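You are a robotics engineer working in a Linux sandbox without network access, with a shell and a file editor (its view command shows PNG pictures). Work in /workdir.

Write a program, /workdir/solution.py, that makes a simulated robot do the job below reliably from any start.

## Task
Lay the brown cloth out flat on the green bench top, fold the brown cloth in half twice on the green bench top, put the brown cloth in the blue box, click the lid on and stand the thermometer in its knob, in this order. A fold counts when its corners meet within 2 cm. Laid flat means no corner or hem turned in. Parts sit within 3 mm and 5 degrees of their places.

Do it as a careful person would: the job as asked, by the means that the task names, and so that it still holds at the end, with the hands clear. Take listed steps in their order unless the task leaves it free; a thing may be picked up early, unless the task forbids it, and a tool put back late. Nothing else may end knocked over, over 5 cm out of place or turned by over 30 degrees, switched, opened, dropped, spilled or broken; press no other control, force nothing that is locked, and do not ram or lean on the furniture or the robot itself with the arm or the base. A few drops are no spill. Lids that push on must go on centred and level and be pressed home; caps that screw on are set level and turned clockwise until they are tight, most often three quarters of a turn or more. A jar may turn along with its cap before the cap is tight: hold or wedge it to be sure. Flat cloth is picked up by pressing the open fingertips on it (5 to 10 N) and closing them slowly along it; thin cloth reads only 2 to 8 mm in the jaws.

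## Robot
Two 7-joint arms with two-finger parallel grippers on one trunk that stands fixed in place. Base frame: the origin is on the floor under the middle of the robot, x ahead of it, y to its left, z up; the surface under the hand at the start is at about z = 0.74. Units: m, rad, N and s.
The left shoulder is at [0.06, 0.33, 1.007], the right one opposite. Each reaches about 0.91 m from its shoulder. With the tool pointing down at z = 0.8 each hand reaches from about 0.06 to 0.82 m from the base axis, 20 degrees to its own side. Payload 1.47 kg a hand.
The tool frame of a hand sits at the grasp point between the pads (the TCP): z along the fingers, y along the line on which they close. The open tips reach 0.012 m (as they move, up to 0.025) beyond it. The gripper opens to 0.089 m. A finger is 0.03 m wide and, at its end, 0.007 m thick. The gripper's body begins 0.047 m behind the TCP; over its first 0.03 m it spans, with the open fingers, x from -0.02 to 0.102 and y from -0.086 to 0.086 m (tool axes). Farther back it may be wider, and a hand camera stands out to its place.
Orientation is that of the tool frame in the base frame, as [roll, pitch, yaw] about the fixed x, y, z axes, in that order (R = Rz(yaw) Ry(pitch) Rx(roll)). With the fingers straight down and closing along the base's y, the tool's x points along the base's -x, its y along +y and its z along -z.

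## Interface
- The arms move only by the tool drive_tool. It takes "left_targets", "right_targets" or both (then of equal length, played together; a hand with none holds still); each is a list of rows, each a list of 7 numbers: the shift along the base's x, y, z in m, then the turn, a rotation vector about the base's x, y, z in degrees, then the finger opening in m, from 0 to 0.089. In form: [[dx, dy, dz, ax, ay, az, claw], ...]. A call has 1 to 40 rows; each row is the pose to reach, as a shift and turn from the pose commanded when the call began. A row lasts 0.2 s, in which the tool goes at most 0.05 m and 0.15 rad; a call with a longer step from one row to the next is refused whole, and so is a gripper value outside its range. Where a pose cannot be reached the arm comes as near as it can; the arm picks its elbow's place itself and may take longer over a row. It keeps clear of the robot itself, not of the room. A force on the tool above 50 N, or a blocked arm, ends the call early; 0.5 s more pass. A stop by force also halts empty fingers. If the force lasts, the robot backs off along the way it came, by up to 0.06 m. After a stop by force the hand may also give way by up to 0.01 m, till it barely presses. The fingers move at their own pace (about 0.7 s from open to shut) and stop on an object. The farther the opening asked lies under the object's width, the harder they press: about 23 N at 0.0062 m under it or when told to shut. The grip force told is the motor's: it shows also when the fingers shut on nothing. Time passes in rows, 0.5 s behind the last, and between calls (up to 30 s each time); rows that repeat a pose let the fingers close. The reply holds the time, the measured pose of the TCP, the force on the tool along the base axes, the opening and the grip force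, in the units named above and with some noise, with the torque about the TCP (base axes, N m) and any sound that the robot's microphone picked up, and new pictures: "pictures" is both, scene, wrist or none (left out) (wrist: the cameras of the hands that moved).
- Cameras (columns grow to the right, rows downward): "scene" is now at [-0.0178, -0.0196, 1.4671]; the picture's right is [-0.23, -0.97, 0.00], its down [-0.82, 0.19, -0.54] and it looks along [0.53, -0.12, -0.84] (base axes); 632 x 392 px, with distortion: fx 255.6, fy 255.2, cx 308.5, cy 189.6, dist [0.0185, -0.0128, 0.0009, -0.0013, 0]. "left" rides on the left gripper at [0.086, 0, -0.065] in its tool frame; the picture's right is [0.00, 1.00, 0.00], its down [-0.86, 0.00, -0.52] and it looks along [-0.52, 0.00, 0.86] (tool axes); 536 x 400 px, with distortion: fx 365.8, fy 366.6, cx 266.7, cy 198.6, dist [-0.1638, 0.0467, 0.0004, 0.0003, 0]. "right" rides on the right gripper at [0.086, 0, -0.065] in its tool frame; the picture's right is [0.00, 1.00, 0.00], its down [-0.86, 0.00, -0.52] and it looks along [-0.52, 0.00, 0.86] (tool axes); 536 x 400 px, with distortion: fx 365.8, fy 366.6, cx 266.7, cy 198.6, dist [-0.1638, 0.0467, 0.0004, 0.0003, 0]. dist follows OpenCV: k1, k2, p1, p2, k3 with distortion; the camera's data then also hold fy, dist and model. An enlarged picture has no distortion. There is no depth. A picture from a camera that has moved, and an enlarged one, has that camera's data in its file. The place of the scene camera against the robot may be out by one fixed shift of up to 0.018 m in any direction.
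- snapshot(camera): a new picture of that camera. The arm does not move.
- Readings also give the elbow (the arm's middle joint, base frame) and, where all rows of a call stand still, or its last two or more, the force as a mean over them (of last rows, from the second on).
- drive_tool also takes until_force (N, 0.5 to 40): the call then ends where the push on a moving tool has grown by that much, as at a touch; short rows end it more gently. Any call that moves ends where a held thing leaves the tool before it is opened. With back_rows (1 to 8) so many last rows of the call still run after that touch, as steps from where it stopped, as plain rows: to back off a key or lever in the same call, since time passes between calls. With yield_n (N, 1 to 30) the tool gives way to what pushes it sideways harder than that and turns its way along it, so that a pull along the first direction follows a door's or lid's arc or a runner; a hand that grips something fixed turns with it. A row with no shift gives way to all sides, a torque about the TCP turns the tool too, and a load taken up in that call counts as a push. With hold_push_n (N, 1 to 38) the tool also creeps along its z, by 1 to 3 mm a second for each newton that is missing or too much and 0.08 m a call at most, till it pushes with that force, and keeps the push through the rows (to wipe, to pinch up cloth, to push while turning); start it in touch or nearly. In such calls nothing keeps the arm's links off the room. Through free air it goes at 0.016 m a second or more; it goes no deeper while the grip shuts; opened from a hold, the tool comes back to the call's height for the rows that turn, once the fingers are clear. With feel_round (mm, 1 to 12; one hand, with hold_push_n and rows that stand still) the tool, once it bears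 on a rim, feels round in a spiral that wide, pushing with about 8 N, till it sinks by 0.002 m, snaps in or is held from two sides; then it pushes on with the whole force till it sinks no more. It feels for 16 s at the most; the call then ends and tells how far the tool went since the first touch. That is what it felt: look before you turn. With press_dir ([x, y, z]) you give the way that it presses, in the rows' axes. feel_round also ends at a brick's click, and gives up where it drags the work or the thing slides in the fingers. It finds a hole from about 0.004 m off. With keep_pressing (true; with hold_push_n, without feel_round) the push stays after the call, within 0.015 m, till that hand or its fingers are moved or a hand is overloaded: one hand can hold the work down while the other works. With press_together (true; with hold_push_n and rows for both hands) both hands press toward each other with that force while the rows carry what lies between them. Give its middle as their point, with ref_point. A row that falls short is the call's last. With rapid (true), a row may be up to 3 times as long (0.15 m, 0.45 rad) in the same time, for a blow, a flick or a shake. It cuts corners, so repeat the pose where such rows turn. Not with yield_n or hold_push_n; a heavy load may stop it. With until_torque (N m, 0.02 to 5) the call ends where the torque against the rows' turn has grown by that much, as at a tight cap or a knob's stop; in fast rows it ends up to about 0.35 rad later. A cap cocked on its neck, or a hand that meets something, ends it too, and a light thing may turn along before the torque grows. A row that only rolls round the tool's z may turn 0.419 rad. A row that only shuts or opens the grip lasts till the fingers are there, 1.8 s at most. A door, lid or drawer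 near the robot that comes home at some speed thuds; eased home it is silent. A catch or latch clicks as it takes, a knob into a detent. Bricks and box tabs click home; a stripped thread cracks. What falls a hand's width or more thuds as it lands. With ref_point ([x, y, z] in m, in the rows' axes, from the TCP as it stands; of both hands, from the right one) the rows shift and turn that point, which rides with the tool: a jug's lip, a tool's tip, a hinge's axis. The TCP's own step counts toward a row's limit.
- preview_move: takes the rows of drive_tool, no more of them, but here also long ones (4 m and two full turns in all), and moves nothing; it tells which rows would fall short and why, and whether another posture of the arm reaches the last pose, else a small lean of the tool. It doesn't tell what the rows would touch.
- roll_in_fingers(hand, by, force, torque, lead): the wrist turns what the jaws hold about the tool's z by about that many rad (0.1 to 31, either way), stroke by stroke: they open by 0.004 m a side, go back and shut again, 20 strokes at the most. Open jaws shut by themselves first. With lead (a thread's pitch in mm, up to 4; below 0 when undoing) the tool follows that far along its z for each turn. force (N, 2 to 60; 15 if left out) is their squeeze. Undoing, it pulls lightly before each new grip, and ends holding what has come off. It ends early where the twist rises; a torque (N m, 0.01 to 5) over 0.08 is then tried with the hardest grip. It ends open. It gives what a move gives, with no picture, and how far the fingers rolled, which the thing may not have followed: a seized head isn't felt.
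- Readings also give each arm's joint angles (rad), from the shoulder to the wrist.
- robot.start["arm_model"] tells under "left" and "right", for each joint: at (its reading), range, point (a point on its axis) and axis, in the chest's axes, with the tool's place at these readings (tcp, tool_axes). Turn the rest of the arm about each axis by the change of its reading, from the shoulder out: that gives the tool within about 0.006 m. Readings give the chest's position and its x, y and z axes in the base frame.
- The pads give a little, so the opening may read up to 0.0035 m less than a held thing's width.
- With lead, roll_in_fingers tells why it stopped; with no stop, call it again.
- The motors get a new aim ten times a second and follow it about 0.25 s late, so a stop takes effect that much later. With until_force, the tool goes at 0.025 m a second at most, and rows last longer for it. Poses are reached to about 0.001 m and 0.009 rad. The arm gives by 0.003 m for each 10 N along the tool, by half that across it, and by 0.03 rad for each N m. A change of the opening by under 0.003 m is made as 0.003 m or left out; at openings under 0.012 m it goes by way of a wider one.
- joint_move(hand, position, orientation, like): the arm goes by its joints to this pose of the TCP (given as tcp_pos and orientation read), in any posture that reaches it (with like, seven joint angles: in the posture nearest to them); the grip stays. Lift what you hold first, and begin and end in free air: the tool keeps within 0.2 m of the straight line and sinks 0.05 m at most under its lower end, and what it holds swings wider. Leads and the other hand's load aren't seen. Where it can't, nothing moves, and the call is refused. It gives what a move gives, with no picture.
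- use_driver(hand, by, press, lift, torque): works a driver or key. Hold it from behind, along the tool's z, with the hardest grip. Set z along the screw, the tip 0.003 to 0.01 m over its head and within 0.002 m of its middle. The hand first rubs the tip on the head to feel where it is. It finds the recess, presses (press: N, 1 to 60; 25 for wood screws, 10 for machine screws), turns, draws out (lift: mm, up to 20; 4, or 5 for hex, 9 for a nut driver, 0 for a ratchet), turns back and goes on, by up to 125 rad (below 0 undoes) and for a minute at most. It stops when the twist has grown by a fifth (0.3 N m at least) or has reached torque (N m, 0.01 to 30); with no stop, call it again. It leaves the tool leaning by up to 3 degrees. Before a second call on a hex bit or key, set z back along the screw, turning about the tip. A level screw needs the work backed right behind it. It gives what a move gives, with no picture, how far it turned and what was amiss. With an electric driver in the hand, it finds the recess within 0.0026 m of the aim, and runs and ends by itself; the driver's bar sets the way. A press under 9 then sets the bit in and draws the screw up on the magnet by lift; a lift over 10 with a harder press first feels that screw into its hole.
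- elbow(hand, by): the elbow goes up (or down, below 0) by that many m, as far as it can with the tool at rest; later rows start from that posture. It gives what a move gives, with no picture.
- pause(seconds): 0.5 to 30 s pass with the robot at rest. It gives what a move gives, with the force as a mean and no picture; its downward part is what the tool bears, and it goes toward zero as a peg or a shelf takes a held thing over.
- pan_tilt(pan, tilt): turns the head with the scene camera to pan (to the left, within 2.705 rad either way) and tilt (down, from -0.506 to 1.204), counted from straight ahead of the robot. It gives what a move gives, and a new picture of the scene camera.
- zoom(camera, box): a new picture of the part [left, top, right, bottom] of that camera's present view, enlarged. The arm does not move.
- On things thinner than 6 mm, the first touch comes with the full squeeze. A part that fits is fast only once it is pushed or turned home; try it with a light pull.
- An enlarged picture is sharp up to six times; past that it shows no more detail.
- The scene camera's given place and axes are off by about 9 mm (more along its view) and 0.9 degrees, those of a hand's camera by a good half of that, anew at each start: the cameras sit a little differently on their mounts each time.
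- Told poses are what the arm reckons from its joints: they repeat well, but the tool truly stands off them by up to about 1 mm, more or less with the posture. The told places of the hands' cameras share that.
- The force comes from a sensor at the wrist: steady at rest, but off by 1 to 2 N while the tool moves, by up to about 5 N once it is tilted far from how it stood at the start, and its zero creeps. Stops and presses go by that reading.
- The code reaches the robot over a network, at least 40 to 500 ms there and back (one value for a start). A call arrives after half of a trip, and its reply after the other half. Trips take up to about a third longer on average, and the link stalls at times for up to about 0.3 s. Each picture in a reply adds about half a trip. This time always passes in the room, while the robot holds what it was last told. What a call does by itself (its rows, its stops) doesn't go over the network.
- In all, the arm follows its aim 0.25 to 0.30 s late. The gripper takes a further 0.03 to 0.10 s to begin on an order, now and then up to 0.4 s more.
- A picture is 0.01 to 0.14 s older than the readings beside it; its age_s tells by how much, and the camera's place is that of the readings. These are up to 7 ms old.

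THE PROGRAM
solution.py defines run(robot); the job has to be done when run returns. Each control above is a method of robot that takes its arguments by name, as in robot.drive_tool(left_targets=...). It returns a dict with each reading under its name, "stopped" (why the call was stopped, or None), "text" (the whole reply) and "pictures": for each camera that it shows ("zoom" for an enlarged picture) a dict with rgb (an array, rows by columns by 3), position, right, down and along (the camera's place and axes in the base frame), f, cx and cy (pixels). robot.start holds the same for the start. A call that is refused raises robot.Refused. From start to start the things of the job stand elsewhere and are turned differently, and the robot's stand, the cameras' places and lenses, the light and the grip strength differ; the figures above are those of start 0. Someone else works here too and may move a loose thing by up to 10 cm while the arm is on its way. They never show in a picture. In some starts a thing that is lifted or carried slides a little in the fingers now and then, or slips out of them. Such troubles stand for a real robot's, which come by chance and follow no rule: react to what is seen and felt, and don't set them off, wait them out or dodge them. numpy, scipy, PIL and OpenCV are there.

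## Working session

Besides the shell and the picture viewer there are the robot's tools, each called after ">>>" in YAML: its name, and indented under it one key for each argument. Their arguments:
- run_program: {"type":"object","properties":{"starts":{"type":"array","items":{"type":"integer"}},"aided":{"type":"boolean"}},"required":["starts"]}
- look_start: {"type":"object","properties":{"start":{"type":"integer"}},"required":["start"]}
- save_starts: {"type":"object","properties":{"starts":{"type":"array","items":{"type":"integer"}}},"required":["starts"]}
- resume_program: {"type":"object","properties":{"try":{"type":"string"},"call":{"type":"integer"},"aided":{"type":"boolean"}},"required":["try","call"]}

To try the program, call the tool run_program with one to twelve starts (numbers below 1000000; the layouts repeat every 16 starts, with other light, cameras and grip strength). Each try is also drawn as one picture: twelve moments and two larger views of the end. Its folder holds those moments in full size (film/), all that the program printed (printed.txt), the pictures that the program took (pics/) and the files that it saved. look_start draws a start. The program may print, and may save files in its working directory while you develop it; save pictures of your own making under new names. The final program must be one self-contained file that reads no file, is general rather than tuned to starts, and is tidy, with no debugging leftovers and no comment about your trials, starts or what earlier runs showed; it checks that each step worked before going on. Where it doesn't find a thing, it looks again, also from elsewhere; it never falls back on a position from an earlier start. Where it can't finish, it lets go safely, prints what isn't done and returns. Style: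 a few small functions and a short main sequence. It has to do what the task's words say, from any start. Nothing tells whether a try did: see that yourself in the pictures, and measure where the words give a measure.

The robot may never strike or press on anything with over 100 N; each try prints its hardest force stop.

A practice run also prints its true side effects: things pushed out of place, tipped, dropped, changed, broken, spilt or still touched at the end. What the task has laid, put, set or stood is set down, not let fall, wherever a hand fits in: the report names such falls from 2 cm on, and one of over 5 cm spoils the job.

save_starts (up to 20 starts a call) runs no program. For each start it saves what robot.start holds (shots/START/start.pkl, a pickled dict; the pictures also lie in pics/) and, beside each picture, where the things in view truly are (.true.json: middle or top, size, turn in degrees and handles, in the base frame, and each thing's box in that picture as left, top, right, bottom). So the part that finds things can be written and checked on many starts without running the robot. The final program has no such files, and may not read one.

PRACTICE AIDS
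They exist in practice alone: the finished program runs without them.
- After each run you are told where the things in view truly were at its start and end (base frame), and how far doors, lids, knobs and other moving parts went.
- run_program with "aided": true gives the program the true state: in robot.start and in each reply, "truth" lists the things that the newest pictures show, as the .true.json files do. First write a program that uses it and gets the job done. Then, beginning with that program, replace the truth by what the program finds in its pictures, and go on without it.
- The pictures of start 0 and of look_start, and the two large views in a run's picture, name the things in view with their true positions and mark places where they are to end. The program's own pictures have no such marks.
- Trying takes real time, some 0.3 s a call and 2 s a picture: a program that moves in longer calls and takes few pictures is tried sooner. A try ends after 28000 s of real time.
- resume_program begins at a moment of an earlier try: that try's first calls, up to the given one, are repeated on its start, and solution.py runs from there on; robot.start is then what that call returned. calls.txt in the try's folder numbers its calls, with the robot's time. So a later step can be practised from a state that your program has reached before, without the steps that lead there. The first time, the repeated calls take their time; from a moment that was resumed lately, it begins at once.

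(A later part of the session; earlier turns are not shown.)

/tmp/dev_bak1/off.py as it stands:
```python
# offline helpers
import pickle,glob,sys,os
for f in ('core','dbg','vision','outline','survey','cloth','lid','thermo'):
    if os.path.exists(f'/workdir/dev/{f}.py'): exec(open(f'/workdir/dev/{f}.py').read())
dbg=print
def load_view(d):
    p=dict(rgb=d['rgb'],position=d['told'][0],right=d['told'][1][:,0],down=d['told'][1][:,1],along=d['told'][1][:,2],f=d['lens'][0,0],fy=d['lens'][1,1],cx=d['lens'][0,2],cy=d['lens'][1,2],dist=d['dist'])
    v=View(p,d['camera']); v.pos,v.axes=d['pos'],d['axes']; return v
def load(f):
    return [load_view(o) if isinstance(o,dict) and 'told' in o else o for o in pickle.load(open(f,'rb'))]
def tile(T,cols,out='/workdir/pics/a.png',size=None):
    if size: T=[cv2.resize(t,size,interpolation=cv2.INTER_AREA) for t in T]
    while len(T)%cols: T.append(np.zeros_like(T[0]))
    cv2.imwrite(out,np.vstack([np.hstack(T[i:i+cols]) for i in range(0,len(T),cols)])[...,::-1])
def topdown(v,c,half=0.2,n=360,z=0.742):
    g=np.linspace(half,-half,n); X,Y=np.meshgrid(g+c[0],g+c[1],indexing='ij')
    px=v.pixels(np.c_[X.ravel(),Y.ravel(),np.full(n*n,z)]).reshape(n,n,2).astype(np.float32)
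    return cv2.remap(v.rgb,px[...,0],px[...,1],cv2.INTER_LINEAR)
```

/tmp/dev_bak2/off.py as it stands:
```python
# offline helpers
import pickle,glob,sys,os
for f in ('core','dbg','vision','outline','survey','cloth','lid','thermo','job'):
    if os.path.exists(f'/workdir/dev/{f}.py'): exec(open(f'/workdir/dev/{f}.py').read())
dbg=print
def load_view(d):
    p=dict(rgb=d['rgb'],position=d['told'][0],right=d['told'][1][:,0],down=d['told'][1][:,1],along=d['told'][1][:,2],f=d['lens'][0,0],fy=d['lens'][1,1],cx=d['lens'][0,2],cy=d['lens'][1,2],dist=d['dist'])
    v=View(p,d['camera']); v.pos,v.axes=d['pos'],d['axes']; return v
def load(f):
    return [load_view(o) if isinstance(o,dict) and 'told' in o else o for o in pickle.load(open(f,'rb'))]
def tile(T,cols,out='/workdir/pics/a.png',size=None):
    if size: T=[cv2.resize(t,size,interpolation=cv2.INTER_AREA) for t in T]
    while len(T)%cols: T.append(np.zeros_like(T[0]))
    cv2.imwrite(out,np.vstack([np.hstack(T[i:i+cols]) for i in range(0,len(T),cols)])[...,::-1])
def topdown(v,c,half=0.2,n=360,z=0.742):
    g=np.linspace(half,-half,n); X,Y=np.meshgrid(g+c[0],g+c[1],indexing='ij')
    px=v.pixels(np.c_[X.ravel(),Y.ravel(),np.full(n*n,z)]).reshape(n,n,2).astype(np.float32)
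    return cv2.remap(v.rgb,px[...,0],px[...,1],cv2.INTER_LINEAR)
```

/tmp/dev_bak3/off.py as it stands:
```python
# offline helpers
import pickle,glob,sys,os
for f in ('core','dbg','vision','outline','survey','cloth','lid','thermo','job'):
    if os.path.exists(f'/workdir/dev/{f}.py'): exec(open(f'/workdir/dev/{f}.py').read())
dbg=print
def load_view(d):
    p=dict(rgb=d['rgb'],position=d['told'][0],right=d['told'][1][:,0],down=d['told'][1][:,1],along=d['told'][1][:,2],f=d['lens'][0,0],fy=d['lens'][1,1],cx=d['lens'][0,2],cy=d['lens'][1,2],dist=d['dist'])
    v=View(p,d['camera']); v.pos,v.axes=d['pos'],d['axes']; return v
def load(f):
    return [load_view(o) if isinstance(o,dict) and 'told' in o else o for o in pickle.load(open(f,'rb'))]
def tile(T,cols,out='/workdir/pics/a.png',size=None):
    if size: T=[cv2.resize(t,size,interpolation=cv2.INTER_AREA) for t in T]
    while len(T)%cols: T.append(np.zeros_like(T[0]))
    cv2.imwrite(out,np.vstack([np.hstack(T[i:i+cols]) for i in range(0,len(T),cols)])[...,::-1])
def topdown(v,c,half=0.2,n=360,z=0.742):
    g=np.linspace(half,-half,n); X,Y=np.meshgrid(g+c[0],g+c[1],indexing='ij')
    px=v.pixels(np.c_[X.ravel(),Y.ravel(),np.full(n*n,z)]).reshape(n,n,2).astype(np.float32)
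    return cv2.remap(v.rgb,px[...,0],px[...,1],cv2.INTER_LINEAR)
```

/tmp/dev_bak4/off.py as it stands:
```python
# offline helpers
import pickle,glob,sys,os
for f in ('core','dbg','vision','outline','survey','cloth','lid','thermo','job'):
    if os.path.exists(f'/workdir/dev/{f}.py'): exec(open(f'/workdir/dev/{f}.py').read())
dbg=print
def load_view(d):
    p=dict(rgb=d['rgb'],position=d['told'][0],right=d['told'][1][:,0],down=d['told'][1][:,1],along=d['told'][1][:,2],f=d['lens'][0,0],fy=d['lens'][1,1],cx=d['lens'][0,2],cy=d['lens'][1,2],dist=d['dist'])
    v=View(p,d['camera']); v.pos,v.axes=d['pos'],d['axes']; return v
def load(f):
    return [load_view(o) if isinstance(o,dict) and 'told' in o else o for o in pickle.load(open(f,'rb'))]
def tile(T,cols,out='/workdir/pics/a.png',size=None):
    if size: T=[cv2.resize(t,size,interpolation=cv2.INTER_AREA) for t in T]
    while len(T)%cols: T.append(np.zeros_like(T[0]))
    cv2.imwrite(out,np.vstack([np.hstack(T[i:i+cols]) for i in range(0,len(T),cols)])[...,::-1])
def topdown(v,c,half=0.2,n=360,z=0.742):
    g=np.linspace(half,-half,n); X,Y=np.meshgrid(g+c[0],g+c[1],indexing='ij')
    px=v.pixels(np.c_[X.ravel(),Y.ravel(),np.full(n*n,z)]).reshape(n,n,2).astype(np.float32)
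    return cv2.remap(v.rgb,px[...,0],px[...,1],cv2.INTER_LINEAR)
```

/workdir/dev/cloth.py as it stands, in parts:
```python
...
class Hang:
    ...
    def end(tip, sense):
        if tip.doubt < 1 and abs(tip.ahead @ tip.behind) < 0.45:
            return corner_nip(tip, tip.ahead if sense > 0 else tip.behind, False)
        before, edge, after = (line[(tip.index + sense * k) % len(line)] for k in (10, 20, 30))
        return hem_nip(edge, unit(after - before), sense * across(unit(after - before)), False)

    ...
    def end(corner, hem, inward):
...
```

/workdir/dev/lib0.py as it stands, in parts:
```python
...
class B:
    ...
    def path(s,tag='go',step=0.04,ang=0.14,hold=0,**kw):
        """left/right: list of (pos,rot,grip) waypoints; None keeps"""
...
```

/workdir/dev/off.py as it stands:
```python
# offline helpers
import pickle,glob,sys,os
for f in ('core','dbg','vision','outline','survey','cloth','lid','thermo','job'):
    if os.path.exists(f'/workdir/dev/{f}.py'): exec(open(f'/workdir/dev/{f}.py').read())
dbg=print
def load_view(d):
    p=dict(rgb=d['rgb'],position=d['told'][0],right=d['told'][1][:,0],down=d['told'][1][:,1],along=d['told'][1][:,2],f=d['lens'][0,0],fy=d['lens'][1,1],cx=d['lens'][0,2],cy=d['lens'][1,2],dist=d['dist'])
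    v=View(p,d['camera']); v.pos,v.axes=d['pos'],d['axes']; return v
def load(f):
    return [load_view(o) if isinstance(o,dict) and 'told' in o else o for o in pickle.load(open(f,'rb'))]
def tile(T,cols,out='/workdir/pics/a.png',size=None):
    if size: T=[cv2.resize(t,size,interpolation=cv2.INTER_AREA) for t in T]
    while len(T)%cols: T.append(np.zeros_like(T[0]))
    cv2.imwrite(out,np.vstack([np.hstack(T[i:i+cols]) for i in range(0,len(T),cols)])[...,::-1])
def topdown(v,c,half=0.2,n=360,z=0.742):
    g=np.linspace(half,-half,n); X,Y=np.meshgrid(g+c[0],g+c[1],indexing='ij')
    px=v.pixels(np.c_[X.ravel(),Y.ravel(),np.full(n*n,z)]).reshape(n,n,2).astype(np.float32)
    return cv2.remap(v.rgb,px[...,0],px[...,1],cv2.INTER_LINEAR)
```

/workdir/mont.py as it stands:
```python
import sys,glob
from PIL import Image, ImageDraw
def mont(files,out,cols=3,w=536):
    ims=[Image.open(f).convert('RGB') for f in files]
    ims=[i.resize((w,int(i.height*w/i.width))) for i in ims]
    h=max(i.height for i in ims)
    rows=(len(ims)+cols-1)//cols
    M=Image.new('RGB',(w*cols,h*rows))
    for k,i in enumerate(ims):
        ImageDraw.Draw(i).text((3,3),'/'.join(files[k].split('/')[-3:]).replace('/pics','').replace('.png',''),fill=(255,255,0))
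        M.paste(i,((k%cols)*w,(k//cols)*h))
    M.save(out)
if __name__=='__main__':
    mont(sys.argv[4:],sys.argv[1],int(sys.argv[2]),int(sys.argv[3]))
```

```bash
cd /workdir && python3 dig.py 037 && python3 folds.py 037
```

```text
== 037_start0
    -> open 0.33 diag 202 z[0, 1, 0, 1] | 016 019 023 | STAGE -1 real 46
    1.9 2.3 -> open 0.77 diag 293 z[0, 1, 0, 0] | 044 042 021 | STAGE -1 real 150
    2.7 FAILED the right hand fell short of its aim
    -> open 0.77 diag 285 z[0, 2, 0, 0] | 052 048 022 | STAGE -1 real 217
    2.7 0.0 2.3 -> open 0.79 diag 173 z[0, 0, 0, 8] | 070 054 015 | STAGE -1 real 367
    2.7 2.7 -> open 0.84 diag 322 z[0, 3, 0, 12] | 029 022 015 | STAGE -1 real 487
    2.7 FAILED the right hand fell short of its aim
    -> open 0.81 diag 315 z[1, 5, 0, 14] | 028 021 012 | STAGE -1 real 551
    2.3 0.0 0.0 0.0 FAILED the fingers do not catch the cloth
    -> open 0.78 diag 322 z[1, 4, 3, 13] | 028 024 012 | STAGE -1 real 731
    2.7 0.0 2.7 -> open 0.83 diag 260 z[0, 0, 8, 8] | 075 055 012 | STAGE -1 real 889
    2.3 2.7 -> open 0.8 diag 319 z[0, 19, 6, 8] | 015 010 019 | STAGE -1 real 1015
    2.7/1.5 7.6 -> open 0.91 diag 410 z[0, 13, 5, 10] | 013 026 017 | STAGE -1 real 1132
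    0.0/3.0 2.7 -> open 0.92 diag 424 z[0, 16, 9, 4] | 013 010 020 | STAGE -1 real 1241
    2.3/2.3 -> open 0.96 diag 432 z[0, 16, 4, 7] | 010 007 004 | STAGE 0 real 1331
    2.7/2.3 FAILED the cloth does not come out neat
== 037_start1
    -> open 0.37 diag 203 z[0, 3, 0, 1] | 095 082 015 | STAGE -1 real 76
    2.0/3.2 -> open 0.84 diag 408 z[0, 2, 6, 0] | 012 009 019 | STAGE -1 real 182
    2.3/2.3 -> open 0.96 diag 446 z[3, 0, 7, 4] | 006 006 004 | STAGE 0 real 273
    2.3/2.3 -> pairs 7 | 007 004 004 | STAGE 1 real 354
    4.1/4.1 -> all 21 | 007 005 009 | STAGE 2 real 509
    3.5 -> box all 30 top 0.834
   DONE close_box real 683
    FAILED a move was cut short: stopped in row 9 (left hand): the held thing left the tool; the commanded pose is now the measured on
   DONE stand_in_knob real 800
== 037_start2
    FAILED the thermometer does not look as it should
    FAILED the thermometer does not look as it should
    FAILED the thermometer does not look as it should
    FAILED the thermometer does not look as it should
== 037_start3
    -> open 0.29 diag 179 z[0, 0, 0, 1] | 026 046 020 | STAGE -1 real 68
    3.1 0.0 0.0 0.0 FAILED the fingers do not catch the cloth
    -> open 0.35 diag 129 z[0, 2, 1, 5] | 020 011 020 | STAGE -1 real 221
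    0.0/3.7 4.0 -> open 0.52 diag 221 z[2, 5, 0, 6] | 029 019 007 | STAGE -1 real 384
    2.5 3.7 -> open 0.47 diag 97 z[0, 1, 2, 7] | 031 020 013 | STAGE -1 real 502
    2.5 7.1 -> open 0.4 diag 23 z[0, 0, 15, 13] | 052 060 030 | STAGE -1 real 665
    1.2/4.7 4.3 -> open 0.45 diag 27 z[0, 2, 0, 14] | 041 014 048 | STAGE -1 real 823
    2.5 2.8 -> open 0.5 diag 21 z[0, 0, 11, 17] | 033 014 051 | STAGE -1 real 942
    3.1 0.0 0.0 0.0 FAILED the fingers do not catch the cloth
    -> open 0.26 diag 22 z[8, 19, 28, 10] | 046 019 016 | STAGE -1 real 1117
    2.8/2.5 -> open 0.25 diag 33 z[6, 23, 20, 12] | 100 064 015 | STAGE -1 real 1226
    4.3 0.0 1.2 0.0 FAILED the fingers do not catch the cloth
    -> open 0.25 diag 42 z[0, 1, 1, 2] | 013 018 019 | STAGE -1 real 1446
    4.0/3.7 -> open 0.51 diag 195 z[0, 5, 4, 0] | 038 021 028 | STAGE -1 real 1612
    2.5 2.8 -> open 0.88 diag 364 z[7, 1, 7, 10] | 042 032 003 | STAGE -1 real 1724
    2.5/1.5 1.9 FAILED the cloth does not come out neat
== 037_start4
    -> open 0.33 diag 199 z[0, 0, 1, 1] | 024 034 016 | STAGE -1 real 53
    1.6 2.0 2.3 -> open 0.96 diag 444 z[0, 2, 8, 2] | 011 008 009 | STAGE -2 real 177
    -> open 0.96 diag 446 z[0, 3, 6, 2] | 008 006 009 | STAGE 0 real 218
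    2.3/2.3 -> pairs 28 | 016 014 008 | STAGE 1 real 310
    3.6/5.6 -> all 36 | 019 013 011 | STAGE -1 real 448
    4.8 1.2 2.9 -> open 0.3 diag 99 z[0, 0, 6, 0] | 023 014 011 | STAGE -1 real 640
    2.0 2.3 -> open 0.23 diag 128 z[5, 3, 0, 7] | 012 010 019 | STAGE -1 real 799
    0.0 1.6 2.9 0.0 0.0 0.0 FAILED the fingers do not catch the cloth
    -> open 0.27 diag 49 z[0, 1, 3, 2] | 021 035 022 | STAGE -1 real 1036
    4.4/2.3 -> open 0.64 diag 269 z[0, 2, 2, 0] | 008 008 012 | STAGE -1 real 1168
    2.3 0.0 2.0 -> open 0.85 diag 297 z[15, 23, 8, 0] | 057 045 009 | STAGE -1 real 1299
    2.3/2.9 -> open 0.93 diag 414 z[2, 22, 4, 1] | 012 008 008 | STAGE -1 real 1397
    2.9/0.8 2.0 -> open 0.94 diag 430 z[0, 13, 4, 0] | 009 007 034 | STAGE -1 real 1521
    1.6/2.0 2.0 FAILED the cloth does not come out neat
== 037_start5
    -> open 0.3 diag 187 z[0, 8, 0, 1] | 038 041 017 | STAGE -1 real 71
    0.0 1.6 2.9 0.0 0.0 3.1 -> open 0.67 diag 320 z[7, 0, 0, 3] | 021 030 019 | STAGE -1 real 285
    2.9/2.3 -> open 0.83 diag 371 z[9, 8, 5, 2] | 009 006 006 | STAGE -1 real 379
    0.8/2.1 2.1 -> open 0.94 diag 432 z[9, 10, 0, 4] | 013 011 026 | STAGE -1 real 516
    2.3/2.1 -> open 0.94 diag 449 z[5, 4, 4, 0] | 009 011 032 | STAGE -1 real 612
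    2.9/2.1 -> open 0.88 diag 414 z[1, 9, 4, 0] | 007 007 029 | STAGE -1 real 709
    2.3/2.3 -> open 0.93 diag 442 z[5, 1, 4, 0] | 011 009 033 | STAGE -1 real 807
    2.3/2.3 -> open 0.98 diag 450 z[12, 3, 7, 0] | 007 006 008 | STAGE 0 real 890
    2.9/2.9 -> pairs 14 | 005 003 007 | STAGE 1 real 978
    3.9/3.6 -> all 32 | 014 012 014 | STAGE 2 real 1142
    3.6 -> box all 26 top 0.82
   DONE close_box real 1278
   DONE stand_in_knob real 1377
== 037_start6
    -> open 0.33 diag 152 z[0, 11, 0, 1] | 044 043 017 | STAGE -1 real 45
    1.6 1.6 2.9 1.9 -> open 0.8 diag 374 z[0, 2, 0, 0] | 004 005 027 | STAGE -1 real 217
    2.6 0.0 0.0 3.8 -> open 0.8 diag 250 z[0, 0, 0, 0] | 059 049 006 | STAGE -1 real 386
    2.6/1.9 -> open 0.96 diag 371 z[0, 0, 0, 3] | 035 026 006 | STAGE -1 real 460
    2.9/2.6 -> open 1.0 diag 452 z[3, 0, 0, 3] | 004 003 004 | STAGE 0 real 537
    2.6/2.6 -> pairs 6 | 003 002 005 | STAGE 1 real 668
    3.8/4.5 -> all 12 | 002 008 004 | STAGE 2 real 840
    4.8 -> box all 42 top 0.824
    FAILED a move was cut short: stopped in row 5 (right hand): the held thing left the tool; the commanded pose is now the measured o
   DONE close_box real 981
   DONE stand_in_knob real 1028
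== 037_start7
    -> open 0.31 diag 192 z[0, 0, 0, 1] | 018 021 013 | STAGE -1 real 92
    2.6 3.2 -> open 0.86 diag 405 z[0, 0, 2, 0] | 027 019 011 | STAGE -1 real 200
    3.2/1.6 8.3 -> open 0.96 diag 450 z[4, 0, 14, 0] | 005 003 006 | STAGE 0 real 331
    2.9/2.9 -> pairs 17 | 006 004 006 | STAGE 1 real 433
    1.9/3.5 -> all 18 | 010 007 013 | STAGE 2 real 548
    3.8 -> box all 23 top 0.823
    FAILED a move was cut short: stopped in row 7 (right hand): the held thing left the tool; the commanded pose is now the measured o
   DONE close_box real 754
   DONE stand_in_knob real 848
== 037_start8
    -> open 0.31 diag 185 z[0, 2, 0, 1] | 031 036 018 | STAGE -1 real 50
    1.9 2.5 -> open 0.77 diag 377 z[9, 0, 0, 0] | 009 014 014 | STAGE -1 real 170
    2.5/1.5 1.9 -> open 0.82 diag 353 z[6, 10, 0, 0] | 010 007 030 | STAGE -1 real 299
    2.5/2.8 -> open 0.95 diag 404 z[12, 8, 11, 2] | 015 014 005 | STAGE -1 real 382
    3.7/2.5 -> open 0.98 diag 430 z[4, 13, 7, 5] | 016 012 012 | STAGE -2 real 462
    -> open 0.98 diag 442 z[4, 15, 7, 5] | 012 008 011 | STAGE -1 real 481
    1.9/2.8 -> open 0.95 diag 441 z[14, 14, 4, 2] | 012 009 018 | STAGE -1 real 561
    3.1/2.5 -> open 0.92 diag 421 z[14, 8, 15, 5] | 010 007 011 | STAGE -1 real 652
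    1.9/3.1 -> open 0.97 diag 434 z[16, 15, 15, 7] | 019 015 012 | STAGE -2 real 753
    -> open 0.97 diag 440 z[16, 14, 11, 7] | 015 011 013 | STAGE -1 real 792
    3.7/2.5 -> open 0.84 diag 349 z[16, 12, 18, 0] | 025 020 013 | STAGE -1 real 868
    2.5/4.0 -> open 0.88 diag 276 z[13, 20, 16, 5] | 047 036 018 | STAGE -1 real 949
    2.5/3.7 FAILED the cloth does not come out neat
== 037_start9
    -> open 0.32 diag 197 z[0, 3, 2, 1] | 044 031 018 | STAGE -1 real 46
    0.0 2.3 0.0 0.0 2.1 -> open 0.77 diag 285 z[0, 0, 0, 3] | 024 016 022 | STAGE -1 real 230
    2.3/2.1 -> open 0.98 diag 448 z[5, 3, 0, 6] | 006 005 003 | STAGE 0 real 316
    2.3/2.3 -> pairs 16 | 011 009 004 | STAGE 1 real 411
    2.1/8.4 -> all 28 | 015 014 014 | STAGE -1 real 533
    2.7 0.0 0.0 1.7 -> open 0.25 diag 83 z[0, 25, 0, 2] | 062 043 016 | STAGE -1 real 784
    4.4 FAILED the right hand fell short of its aim
    -> open 0.39 diag 136 z[2, 0, 4, 2] | 053 040 021 | STAGE -1 real 893
    2.1 2.3 -> open 0.89 diag 354 z[4, 0, 18, 4] | 036 026 006 | STAGE -1 real 1038
    2.7/2.3 -> open 0.98 diag 444 z[6, 7, 0, 6] | 007 006 002 | STAGE 0 real 1106
    2.3/2.3 -> pairs 16 | 003 002 003 | STAGE 1 real 1173
    4.8/6.1 -> all 19 | 004 003 004 | STAGE 2 real 1322
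    4.0 -> box all 31 top 0.828
    FAILED the knob is not where it was looked for
   DONE close_box real 1506
   DONE stand_in_knob real 1584
== 037_start10
    -> open 0.33 diag 220 z[2, 2, 3, 1] | 029 021 022 | STAGE -1 real 56
    2.1 3.2 -> open 0.86 diag 378 z[0, 0, 0, 8] | 016 013 016 | STAGE -1 real 172
    2.4/2.4 -> open 0.97 diag 451 z[4, 1, 1, 7] | 005 004 002 | STAGE 0 real 263
    2.4/2.8 -> pairs 8 | 004 003 005 | STAGE 1 real 351
    3.5/10.1 -> open 0.27 diag 83 z[0, 0, 0, 0] | 021 011 009 | STAGE -1 real 479
    0.0 3.2 0.0 0.0 2.4 -> open 0.38 diag 293 z[5, 0, 0, 11] | 043 032 019 | STAGE -1 real 795
    2.4/1.8 -> open 0.87 diag 387 z[0, 0, 1, 0] | 020 015 008 | STAGE -1 real 917
    2.4/2.4 -> open 0.98 diag 453 z[0, 0, 4, 2] | 005 004 003 | STAGE 0 real 1007
    2.4/2.4 -> pairs 12 | 004 002 004 | STAGE 1 real 1108
    5.3/2.4 5.9 -> all 25 | 013 011 015 | STAGE 2 real 1319
    4.6 -> box all 27 top 0.825
    FAILED the knob does not look as it should
   DONE close_box real 1526
   DONE stand_in_knob real 1606
== 037_start11
    -> open 0.31 diag 175 z[0, 0, 0, 1] | 025 042 016 | STAGE -1 real 79
    0.0 1.7 0.0 2.0 FAILED a move was cut short: stopped in row 17 (left hand): the held thing left the tool; the commanded pose is now the measured o
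    -> open 0.28 diag 55 z[0, 33, 23, 0] | 037 013 019 | STAGE -1 real 250
    1.7/2.8 -> open 0.68 diag 197 z[9, 4, 4, 0] | 091 069 031 | STAGE -1 real 362
    2.0 2.5 -> open 0.81 diag 370 z[8, 0, 0, 4] | 016 011 008 | STAGE -1 real 466
    2.5/2.8 -> open 0.98 diag 449 z[5, 3, 5, 1] | 005 003 007 | STAGE 0 real 546
    2.5/2.5 -> pairs 8 | 004 002 004 | STAGE 1 real 643
    5.3/5.6 -> all 10 | 002 001 002 | STAGE 2 real 802
    3.6 -> box all 18 top 0.828
   DONE close_box real 942
   DONE stand_in_knob real 1008
037_start1   fold1 2.3/2.3 shear  -7   3  top-bottom long (R,L):  -0   2  sideways  -2  -4  z top [10.  0.] bottom [3. 0.]  3D 7
037_start1   fold2 4.1/4.1  bottom..top x [-12.   7.   4.   0.] y [-5.  4.  1. -1.] z [0. 0. 0. 2.]  3D 21 2D 21
037_start1   box   3.5  bottom..top x [17. -4. -7. -7.] y [-10.   8.   8.  -4.] z [0. 0. 2. 6.]  3D 30 2D 30
037_start4   fold1 2.3/2.3 shear   1   7  top-bottom long (R,L):   2 -24  sideways  12  15  z top [7. 0.] bottom [0. 0.]  3D 28
037_start4   fold2 3.6/5.6  bottom..top x [-8. 14. -7.  2.] y [  7.  12. -16.  -2.] z [0. 6. 0. 0.]  3D 36 2D 35
037_start5   fold1 2.9/2.9 shear  -1  -6  top-bottom long (R,L):   3   3  sideways  -4  -9  z top [13.  6.] bottom [0. 1.]  3D 14
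037_start5   fold2 3.9/3.6  bottom..top x [-15.  11.  12.  -9.] y [  9.   9.  -3. -16.] z [0. 5. 6. 9.]  3D 32 2D 32
037_start5   box   3.6  bottom..top x [-5. -1. -0.  7.] y [  7.   1.   4. -13.] z [ 0.  3.  6. 11.]  3D 26 2D 23
037_start6   fold1 2.6/2.6 shear  -3  -8  top-bottom long (R,L):   3   2  sideways  -3  -5  z top [1. 4.] bottom [0. 0.]  3D 6
037_start6   fold2 3.8/4.5  bottom..top x [-7.  2.  3.  1.] y [-4.  4. -1.  0.] z [0. 1. 6. 8.]  3D 12 2D 12
037_start6   box   4.8  bottom..top x [ -6. -18.  16.  10.] y [ 14.  12. -13. -13.] z [1. 0. 0. 5.]  3D 42 2D 42
037_start7   fold1 2.9/2.9 shear   3  -4  top-bottom long (R,L):  -4   3  sideways   1  -9  z top [16.  8.] bottom [0. 6.]  3D 17
037_start7   fold2 1.9/3.5  bottom..top x [-9.  7.  8. -6.] y [-2.  4.  2. -4.] z [0. 0. 5. 6.]  3D 18 2D 17
037_start7   box   3.8  bottom..top x [-3.  0. -3.  5.] y [  8.   2.   3. -12.] z [ 0.  3. 11.  9.]  3D 23 2D 22
037_start9   fold1 2.3/2.3 shear  -2  -9  top-bottom long (R,L): -11   1  sideways -11 -14  z top [0. 6.] bottom [1. 4.]  3D 16
037_start9   fold2 2.1/8.4  bottom..top x [  2.   5.   7. -13.] y [ 10.   4.  -2. -12.] z [0. 2. 6. 7.]  3D 28 2D 27
037_start9   fold1 2.3/2.3 shear  -4 -13  top-bottom long (R,L):   6  -2  sideways  -2  -8  z top [ 3. 14.] bottom [2. 0.]  3D 16
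037_start9   fold2 4.8/6.1  bottom..top x [-4.  5.  4. -4.] y [-3.  6. -2. -0.] z [ 0.  0.  0. 16.]  3D 19 2D 13
037_start9   box   4.0  bottom..top x [ 9.  1. -1. -9.] y [  4.   4.   6. -16.] z [ 0.  2.  4. 16.]  3D 31 2D 27
037_start10  fold1 2.4/2.8 shear  -1  -5  top-bottom long (R,L):  -0   1  sideways  -4  -6  z top [3. 6.] bottom [0. 2.]  3D 8
037_start10  fold2 3.5/10.1  bottom..top x [  2. -22.  18.   2.] y [-44.  20.  84. -60.] z [0. 0. 0. 0.]  3D 144 2D 144
037_start10  fold1 2.4/2.4 shear   6   2  top-bottom long (R,L):  12   3  sideways   2   3  z top [0. 3.] bottom [1. 2.]  3D 12
037_start10  fold2 5.3/2.4 5.9  bottom..top x [-12.   9.   9.  -7.] y [-4.  5.  7. -7.] z [0. 3. 8. 7.]  3D 25 2D 24
037_start10  box   4.6  bottom..top x [  8.   1. -10.   2.] y [-9.  6.  8. -6.] z [ 0.  2. 10. 10.]  3D 27 2D 25
037_start11  fold1 2.5/2.5 shear  -7  -8  top-bottom long (R,L):   3   0  sideways  -6  -6  z top [3. 5.] bottom [0. 0.]  3D 8
037_start11  fold2 5.3/5.6  bottom..top x [-6.  2.  3.  0.] y [-2.  2. -0.  1.] z [0. 0. 1. 8.]  3D 10 2D 9
037_start11  box   3.6  bottom..top x [ 5.  0.  1. -6.] y [ 3.  4.  0. -8.] z [0. 3. 5. 9.]  3D 18 2D 16
```

```bash
cd /workdir && nproc && cat /tmp/seq.py | head -40; python3 /tmp/seq.py 6 300 037_start0 037_start8
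```

```text
2
# seq.py COLS PX run:from-to ... : states with the pinches really taken (from the log) and true corners
exec(open('/workdir/dev/off.py').read())
import ast
T=[]; n=int(sys.argv[2])
for a in sys.argv[3:]:
    r,rg=(a.split(':')+['1-99'])[:2]; lo,hi=map(int,rg.split('-'))
    L=open(f'runs/{r}/log.txt').read().split('SEEN')[1:]
    for k,(f,part) in enumerate(zip(sorted(glob.glob(f'runs/{r}/*_cloth.pkl')),L),1):
        if not lo<=k<=hi: continue
        v,line,tr=load(f)
        c=(line.max(0)+line.min(0))/2; half=0.19
        im=topdown(v,c,half,n); im=np.clip((im.astype(float)-25)*1.4,0,255).astype(np.uint8)
        px=lambda q:(int((half-(q[1]-c[1]))/2/half*n),int((half-(q[0]-c[0]))/2/half*n))
        if tr and 'own_corners' in tr:
            for j,Pt in enumerate(tr['own_corners']):
                p=px(v.on_plane(v.pixels([Pt]),0.742)[0])
                cv2.circle(im,p,2,(255,0,0),-1); cv2.putText(im,'%d z%d'%(j,(Pt[2]-0.741)*1000),(p[0]-25,p[1]-6+(18 if j%2 else 0)),0,0.38,(255,255,255),1)
        for l in part.split('\n'):
            if re.match(r'\[\d+\] go<pinch',l):
                for h,x,y,yaw,w in re.findall(r'\| (l|r) \[([-\d.]+), ([-\d.]+), [-\d.]+\] y(-?\d+) .*? w([\d.]+)',l):
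                    p=np.array([float(x),float(y)]); d=direction(float(yaw)+90); e=across(d)
                    for s in(-1,1): cv2.line(im,px(p+s*d*float(w)/2-0.012*e),px(p+s*d*float(w)/2+0.012*e),(0,255,255) if h=='l' else (255,0,255),1)
        st=re.search(r'STAGE (\S+)',part)
        cv2.putText(im,'%s #%d s%s %s'%(r.replace('_start','_'),k,st and st.group(1),'FAIL' if 'FAILED' in part.split('DONE')[0] else ''),(3,12),0,0.4,(255,255,0),1); T.append(im)
tile(T,int(sys.argv[1]))
```

View /workdir/pics/a.png

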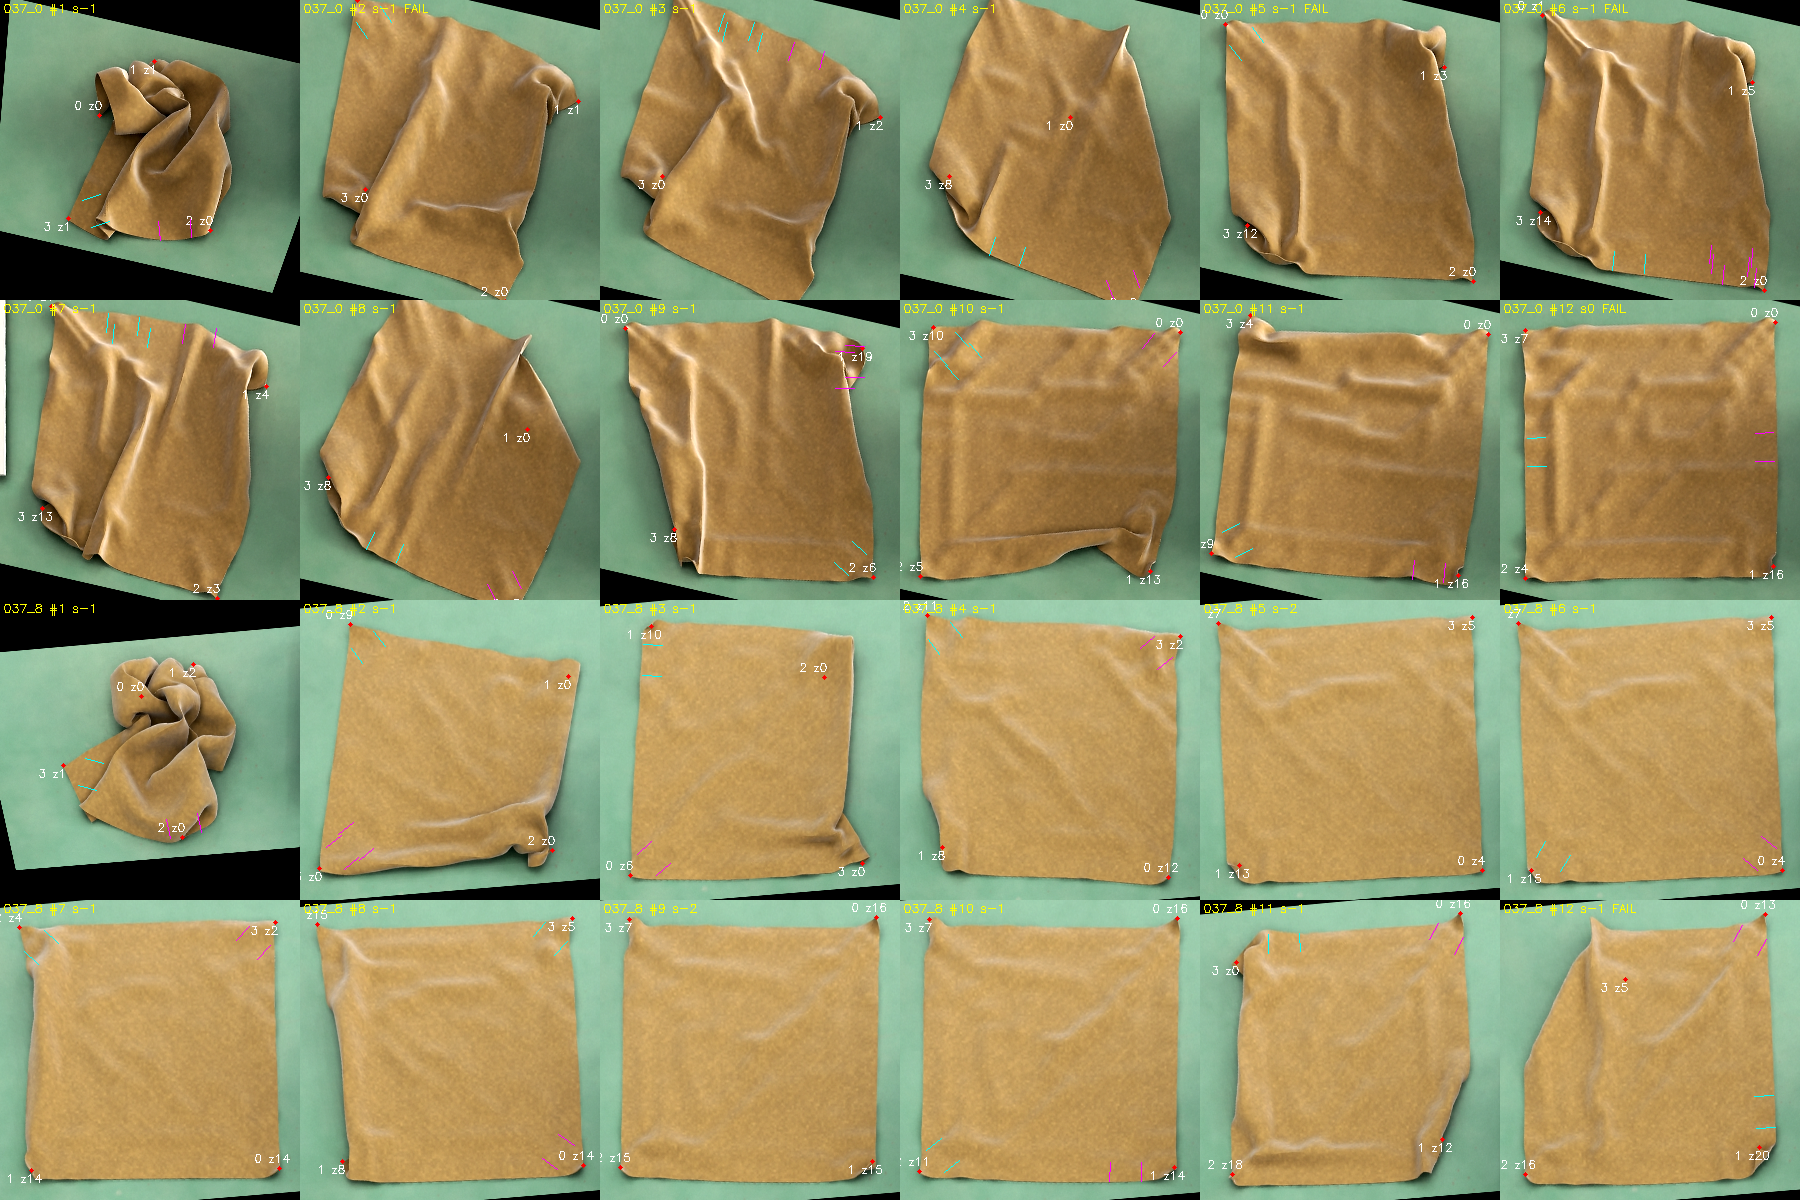

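```bash
cd /workdir && grep -n "box_cloth" runs/037_start6/log.txt | cut -c1-200; ls runs/037_start6/pics | grep png | tr '\n' ' '
```

```text
237:[165] go<hover<box_cloth  t=365.9 | r [0.4706, 0.0842, 0.8073] y-89 l[3, 0] F[0.4, 0.2, 0.3] w0.0538
238:[166] look<hover<box_cloth snapshot t=365.9 taken
241:[167] go<pinch<box_cloth  t=367.4 | r [0.4685, 0.0858, 0.7728] y-89 l[3, 0] F[0.0, -0.1, 0.4] w0.0538
242:[168] press<pinch<box_cloth  t=369.4 | r [0.47, 0.086, 0.7637] y-89 l[3, 0] F[-1.4, -3.1, 8.3] w0.0544
243:[169] press<pinch<box_cloth  t=372.6 | r [0.4962, 0.0884, 0.7673] y-89 l[3, 0] F[-2.2, -0.2, 8.3] w0.0064
244:[170] pinch<box_cloth<pack_cloth  t=373.9 | r [0.4957, 0.0858, 0.782] y-89 l[3, 0] F[-0.2, -0.3, 0.4] w0.0048
246:[172] go<through<box_cloth  t=382.3 | r [0.5195, -0.3286, 0.8349] y-0 l[0, 0] F[0.0, -0.2, 0.5] w0.0048
247:[173] go<slip_off<box_cloth  t=384.5 | r [0.5196, -0.3296, 0.835] y-0 l[0, 0] F[0.1, -0.2, 0.3] w0.0176
248:[174] go<slip_off<box_cloth  t=386.5 | r [0.5195, -0.3405, 0.895] y-0 l[0, 0] F[0.2, 0.1, 0.6] w0.0176
000_left.png 000_right.png 000_scene.png 004_scene.png 005_scene.png 006_zoom.png 007_scene.png 008_zoom.png 009_left.png 009_right.png 010_left.png 010_right.png 012_left.png 012_right.png 016_scene.png 017_scene.png 018_zoom.png 020_scene.png 021_zoom.png 022_scene.png 023_zoom.png 024_scene.png 025_scene.png 026_zoom.png 027_scene.png 029_left.png 041_scene.png 042_zoom.png 044_scene.png 045_zoom.png 048_scene.png 081_scene.png 082_zoom.png 086_scene.png 117_scene.png 118_zoom.png 121_scene.png 136_scene.png 137_zoom.png 140_scene.png 153_scene.png 154_zoom.png 156_scene.png 158_left.png 158_right.png 159_left.png 159_right.png 161_left.png 161_right.png 162_left.png 162_right.png 162_scene.png 164_left.png 164_right.png 164_scene.png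 165_left.png 165_right.png 169_scene.png 170_zoom.png 172_scene.png 173_right.png 175_left.png 175_right.png 176_left.png 176_right.png 177_left.png 177_right.png 178_left.png 178_right.png 178_scene.png 180_left.png 180_right.png 180_scene.png 181_left.png 181_right.png 186_scene.png 187_zoom.png 188_scene.png 189_zoom.png 191_scene.png 193_right.png 194_right.png 195_right.png 196_right.png 196_scene.png 197_right.png 197_scene.png 198_right.png 202_scene.png 203_zoom.png 205_scene.png 206_zoom.png 207_scene.png 208_zoom.png 209_scene.png 210_zoom.png 211_scene.png 213_left.png 223_scene.png 224_zoom.png 226_right.png 232_scene.png 233_zoom.png 234_scene.png 235_zoom.png 237_right.png 241_scene.png 242_zoom.png 250_scene.png 251_left.png 252_left.png 254_left.png 266_scene.png 267_right.png 268_right.png 270_right.png 274_right.png 282_right.png 
```

```bash
cd /workdir && cat > /tmp/stagepics.py <<'E'
# stagepics.py run which : list picture files around the last fold2/box stage
import sys,glob,re,os
def seq(run):
    return sorted(glob.glob(f'/workdir/runs/{run}/pics/*.png'))
out=[]
for run in sys.argv[2:]:
    fs=seq(run); names=[os.path.basename(f)[4:-4] for f in fs]
    s=' '.join(n[0] for n in names).replace(' ','')
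    if sys.argv[1]=='box':
        m=list(re.finditer('zszsrrrrsrsrsz',s))[-1]; i=m.start()
        out+=[fs[i+k] for k in (0,4,5,6,7,13)]
    else:
        m=list(re.finditer('zsr(?:l?r?)+?lrslrslrsz',s))[-1]; i,j=m.start(),m.end()
        out+=[fs[k] for k in (i,i+2,i+6,i+8,j-9,j-1)]
print(' '.join(out))
E
python3 mont.py pics/a.png 6 320 $(python3 /tmp/stagepics.py box 037_start6 037_start11 037_start9 037_start1 037_start7)
```

```text
(no output)
```

View /workdir/pics/a.png

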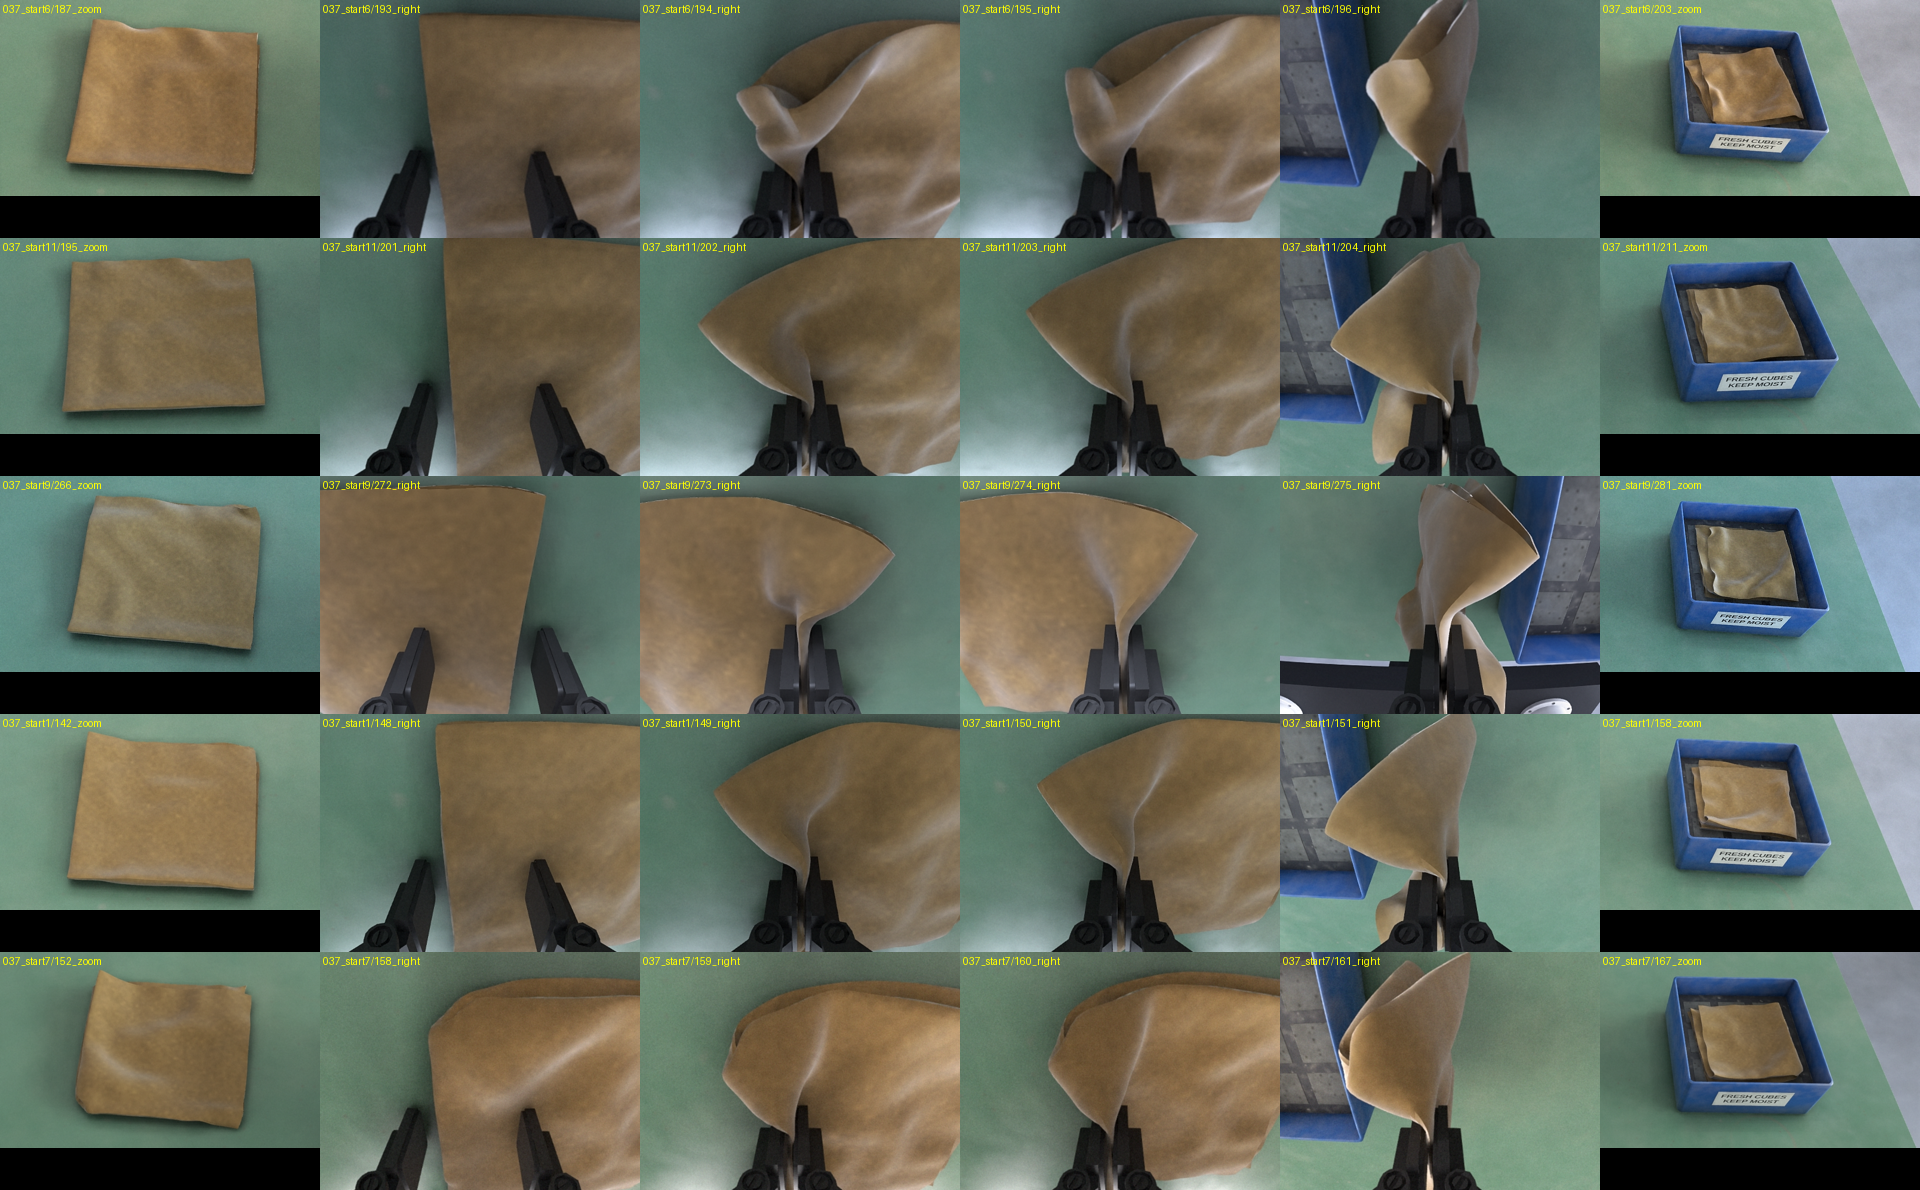

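```bash
cd /workdir && cat > /tmp/stagepics.py <<'E'
import sys,glob,re,os
out=[]
for run in sys.argv[2:]:
    run,which=(run.split(':')+['-1'])[:2]
    fs=sorted(glob.glob(f'/workdir/runs/{run}/pics/*.png')); s=''.join(os.path.basename(f)[4] for f in fs)
    if sys.argv[1]=='box':
        m=list(re.finditer('zszsrrrrsrsrsz',s))[-1]; i=m.start()
        out+=[fs[i+k] for k in (0,4,5,6,7,13)]
    else:
        m=list(re.finditer('zsr(?:l?r)+?slrslrsz',s))[int(which)]; i,j=m.start(),m.end()
        out+=[fs[k] for k in (i+2,i+6,i+5,i+10,j-9,j-1)]
print(' '.join(out))
E
python3 mont.py pics/a.png 6 320 $(python3 /tmp/stagepics.py f2 037_start11 037_start5 037_start7 037_start1 037_start10:0 037_start9:0)
```

```text
(no output)
```

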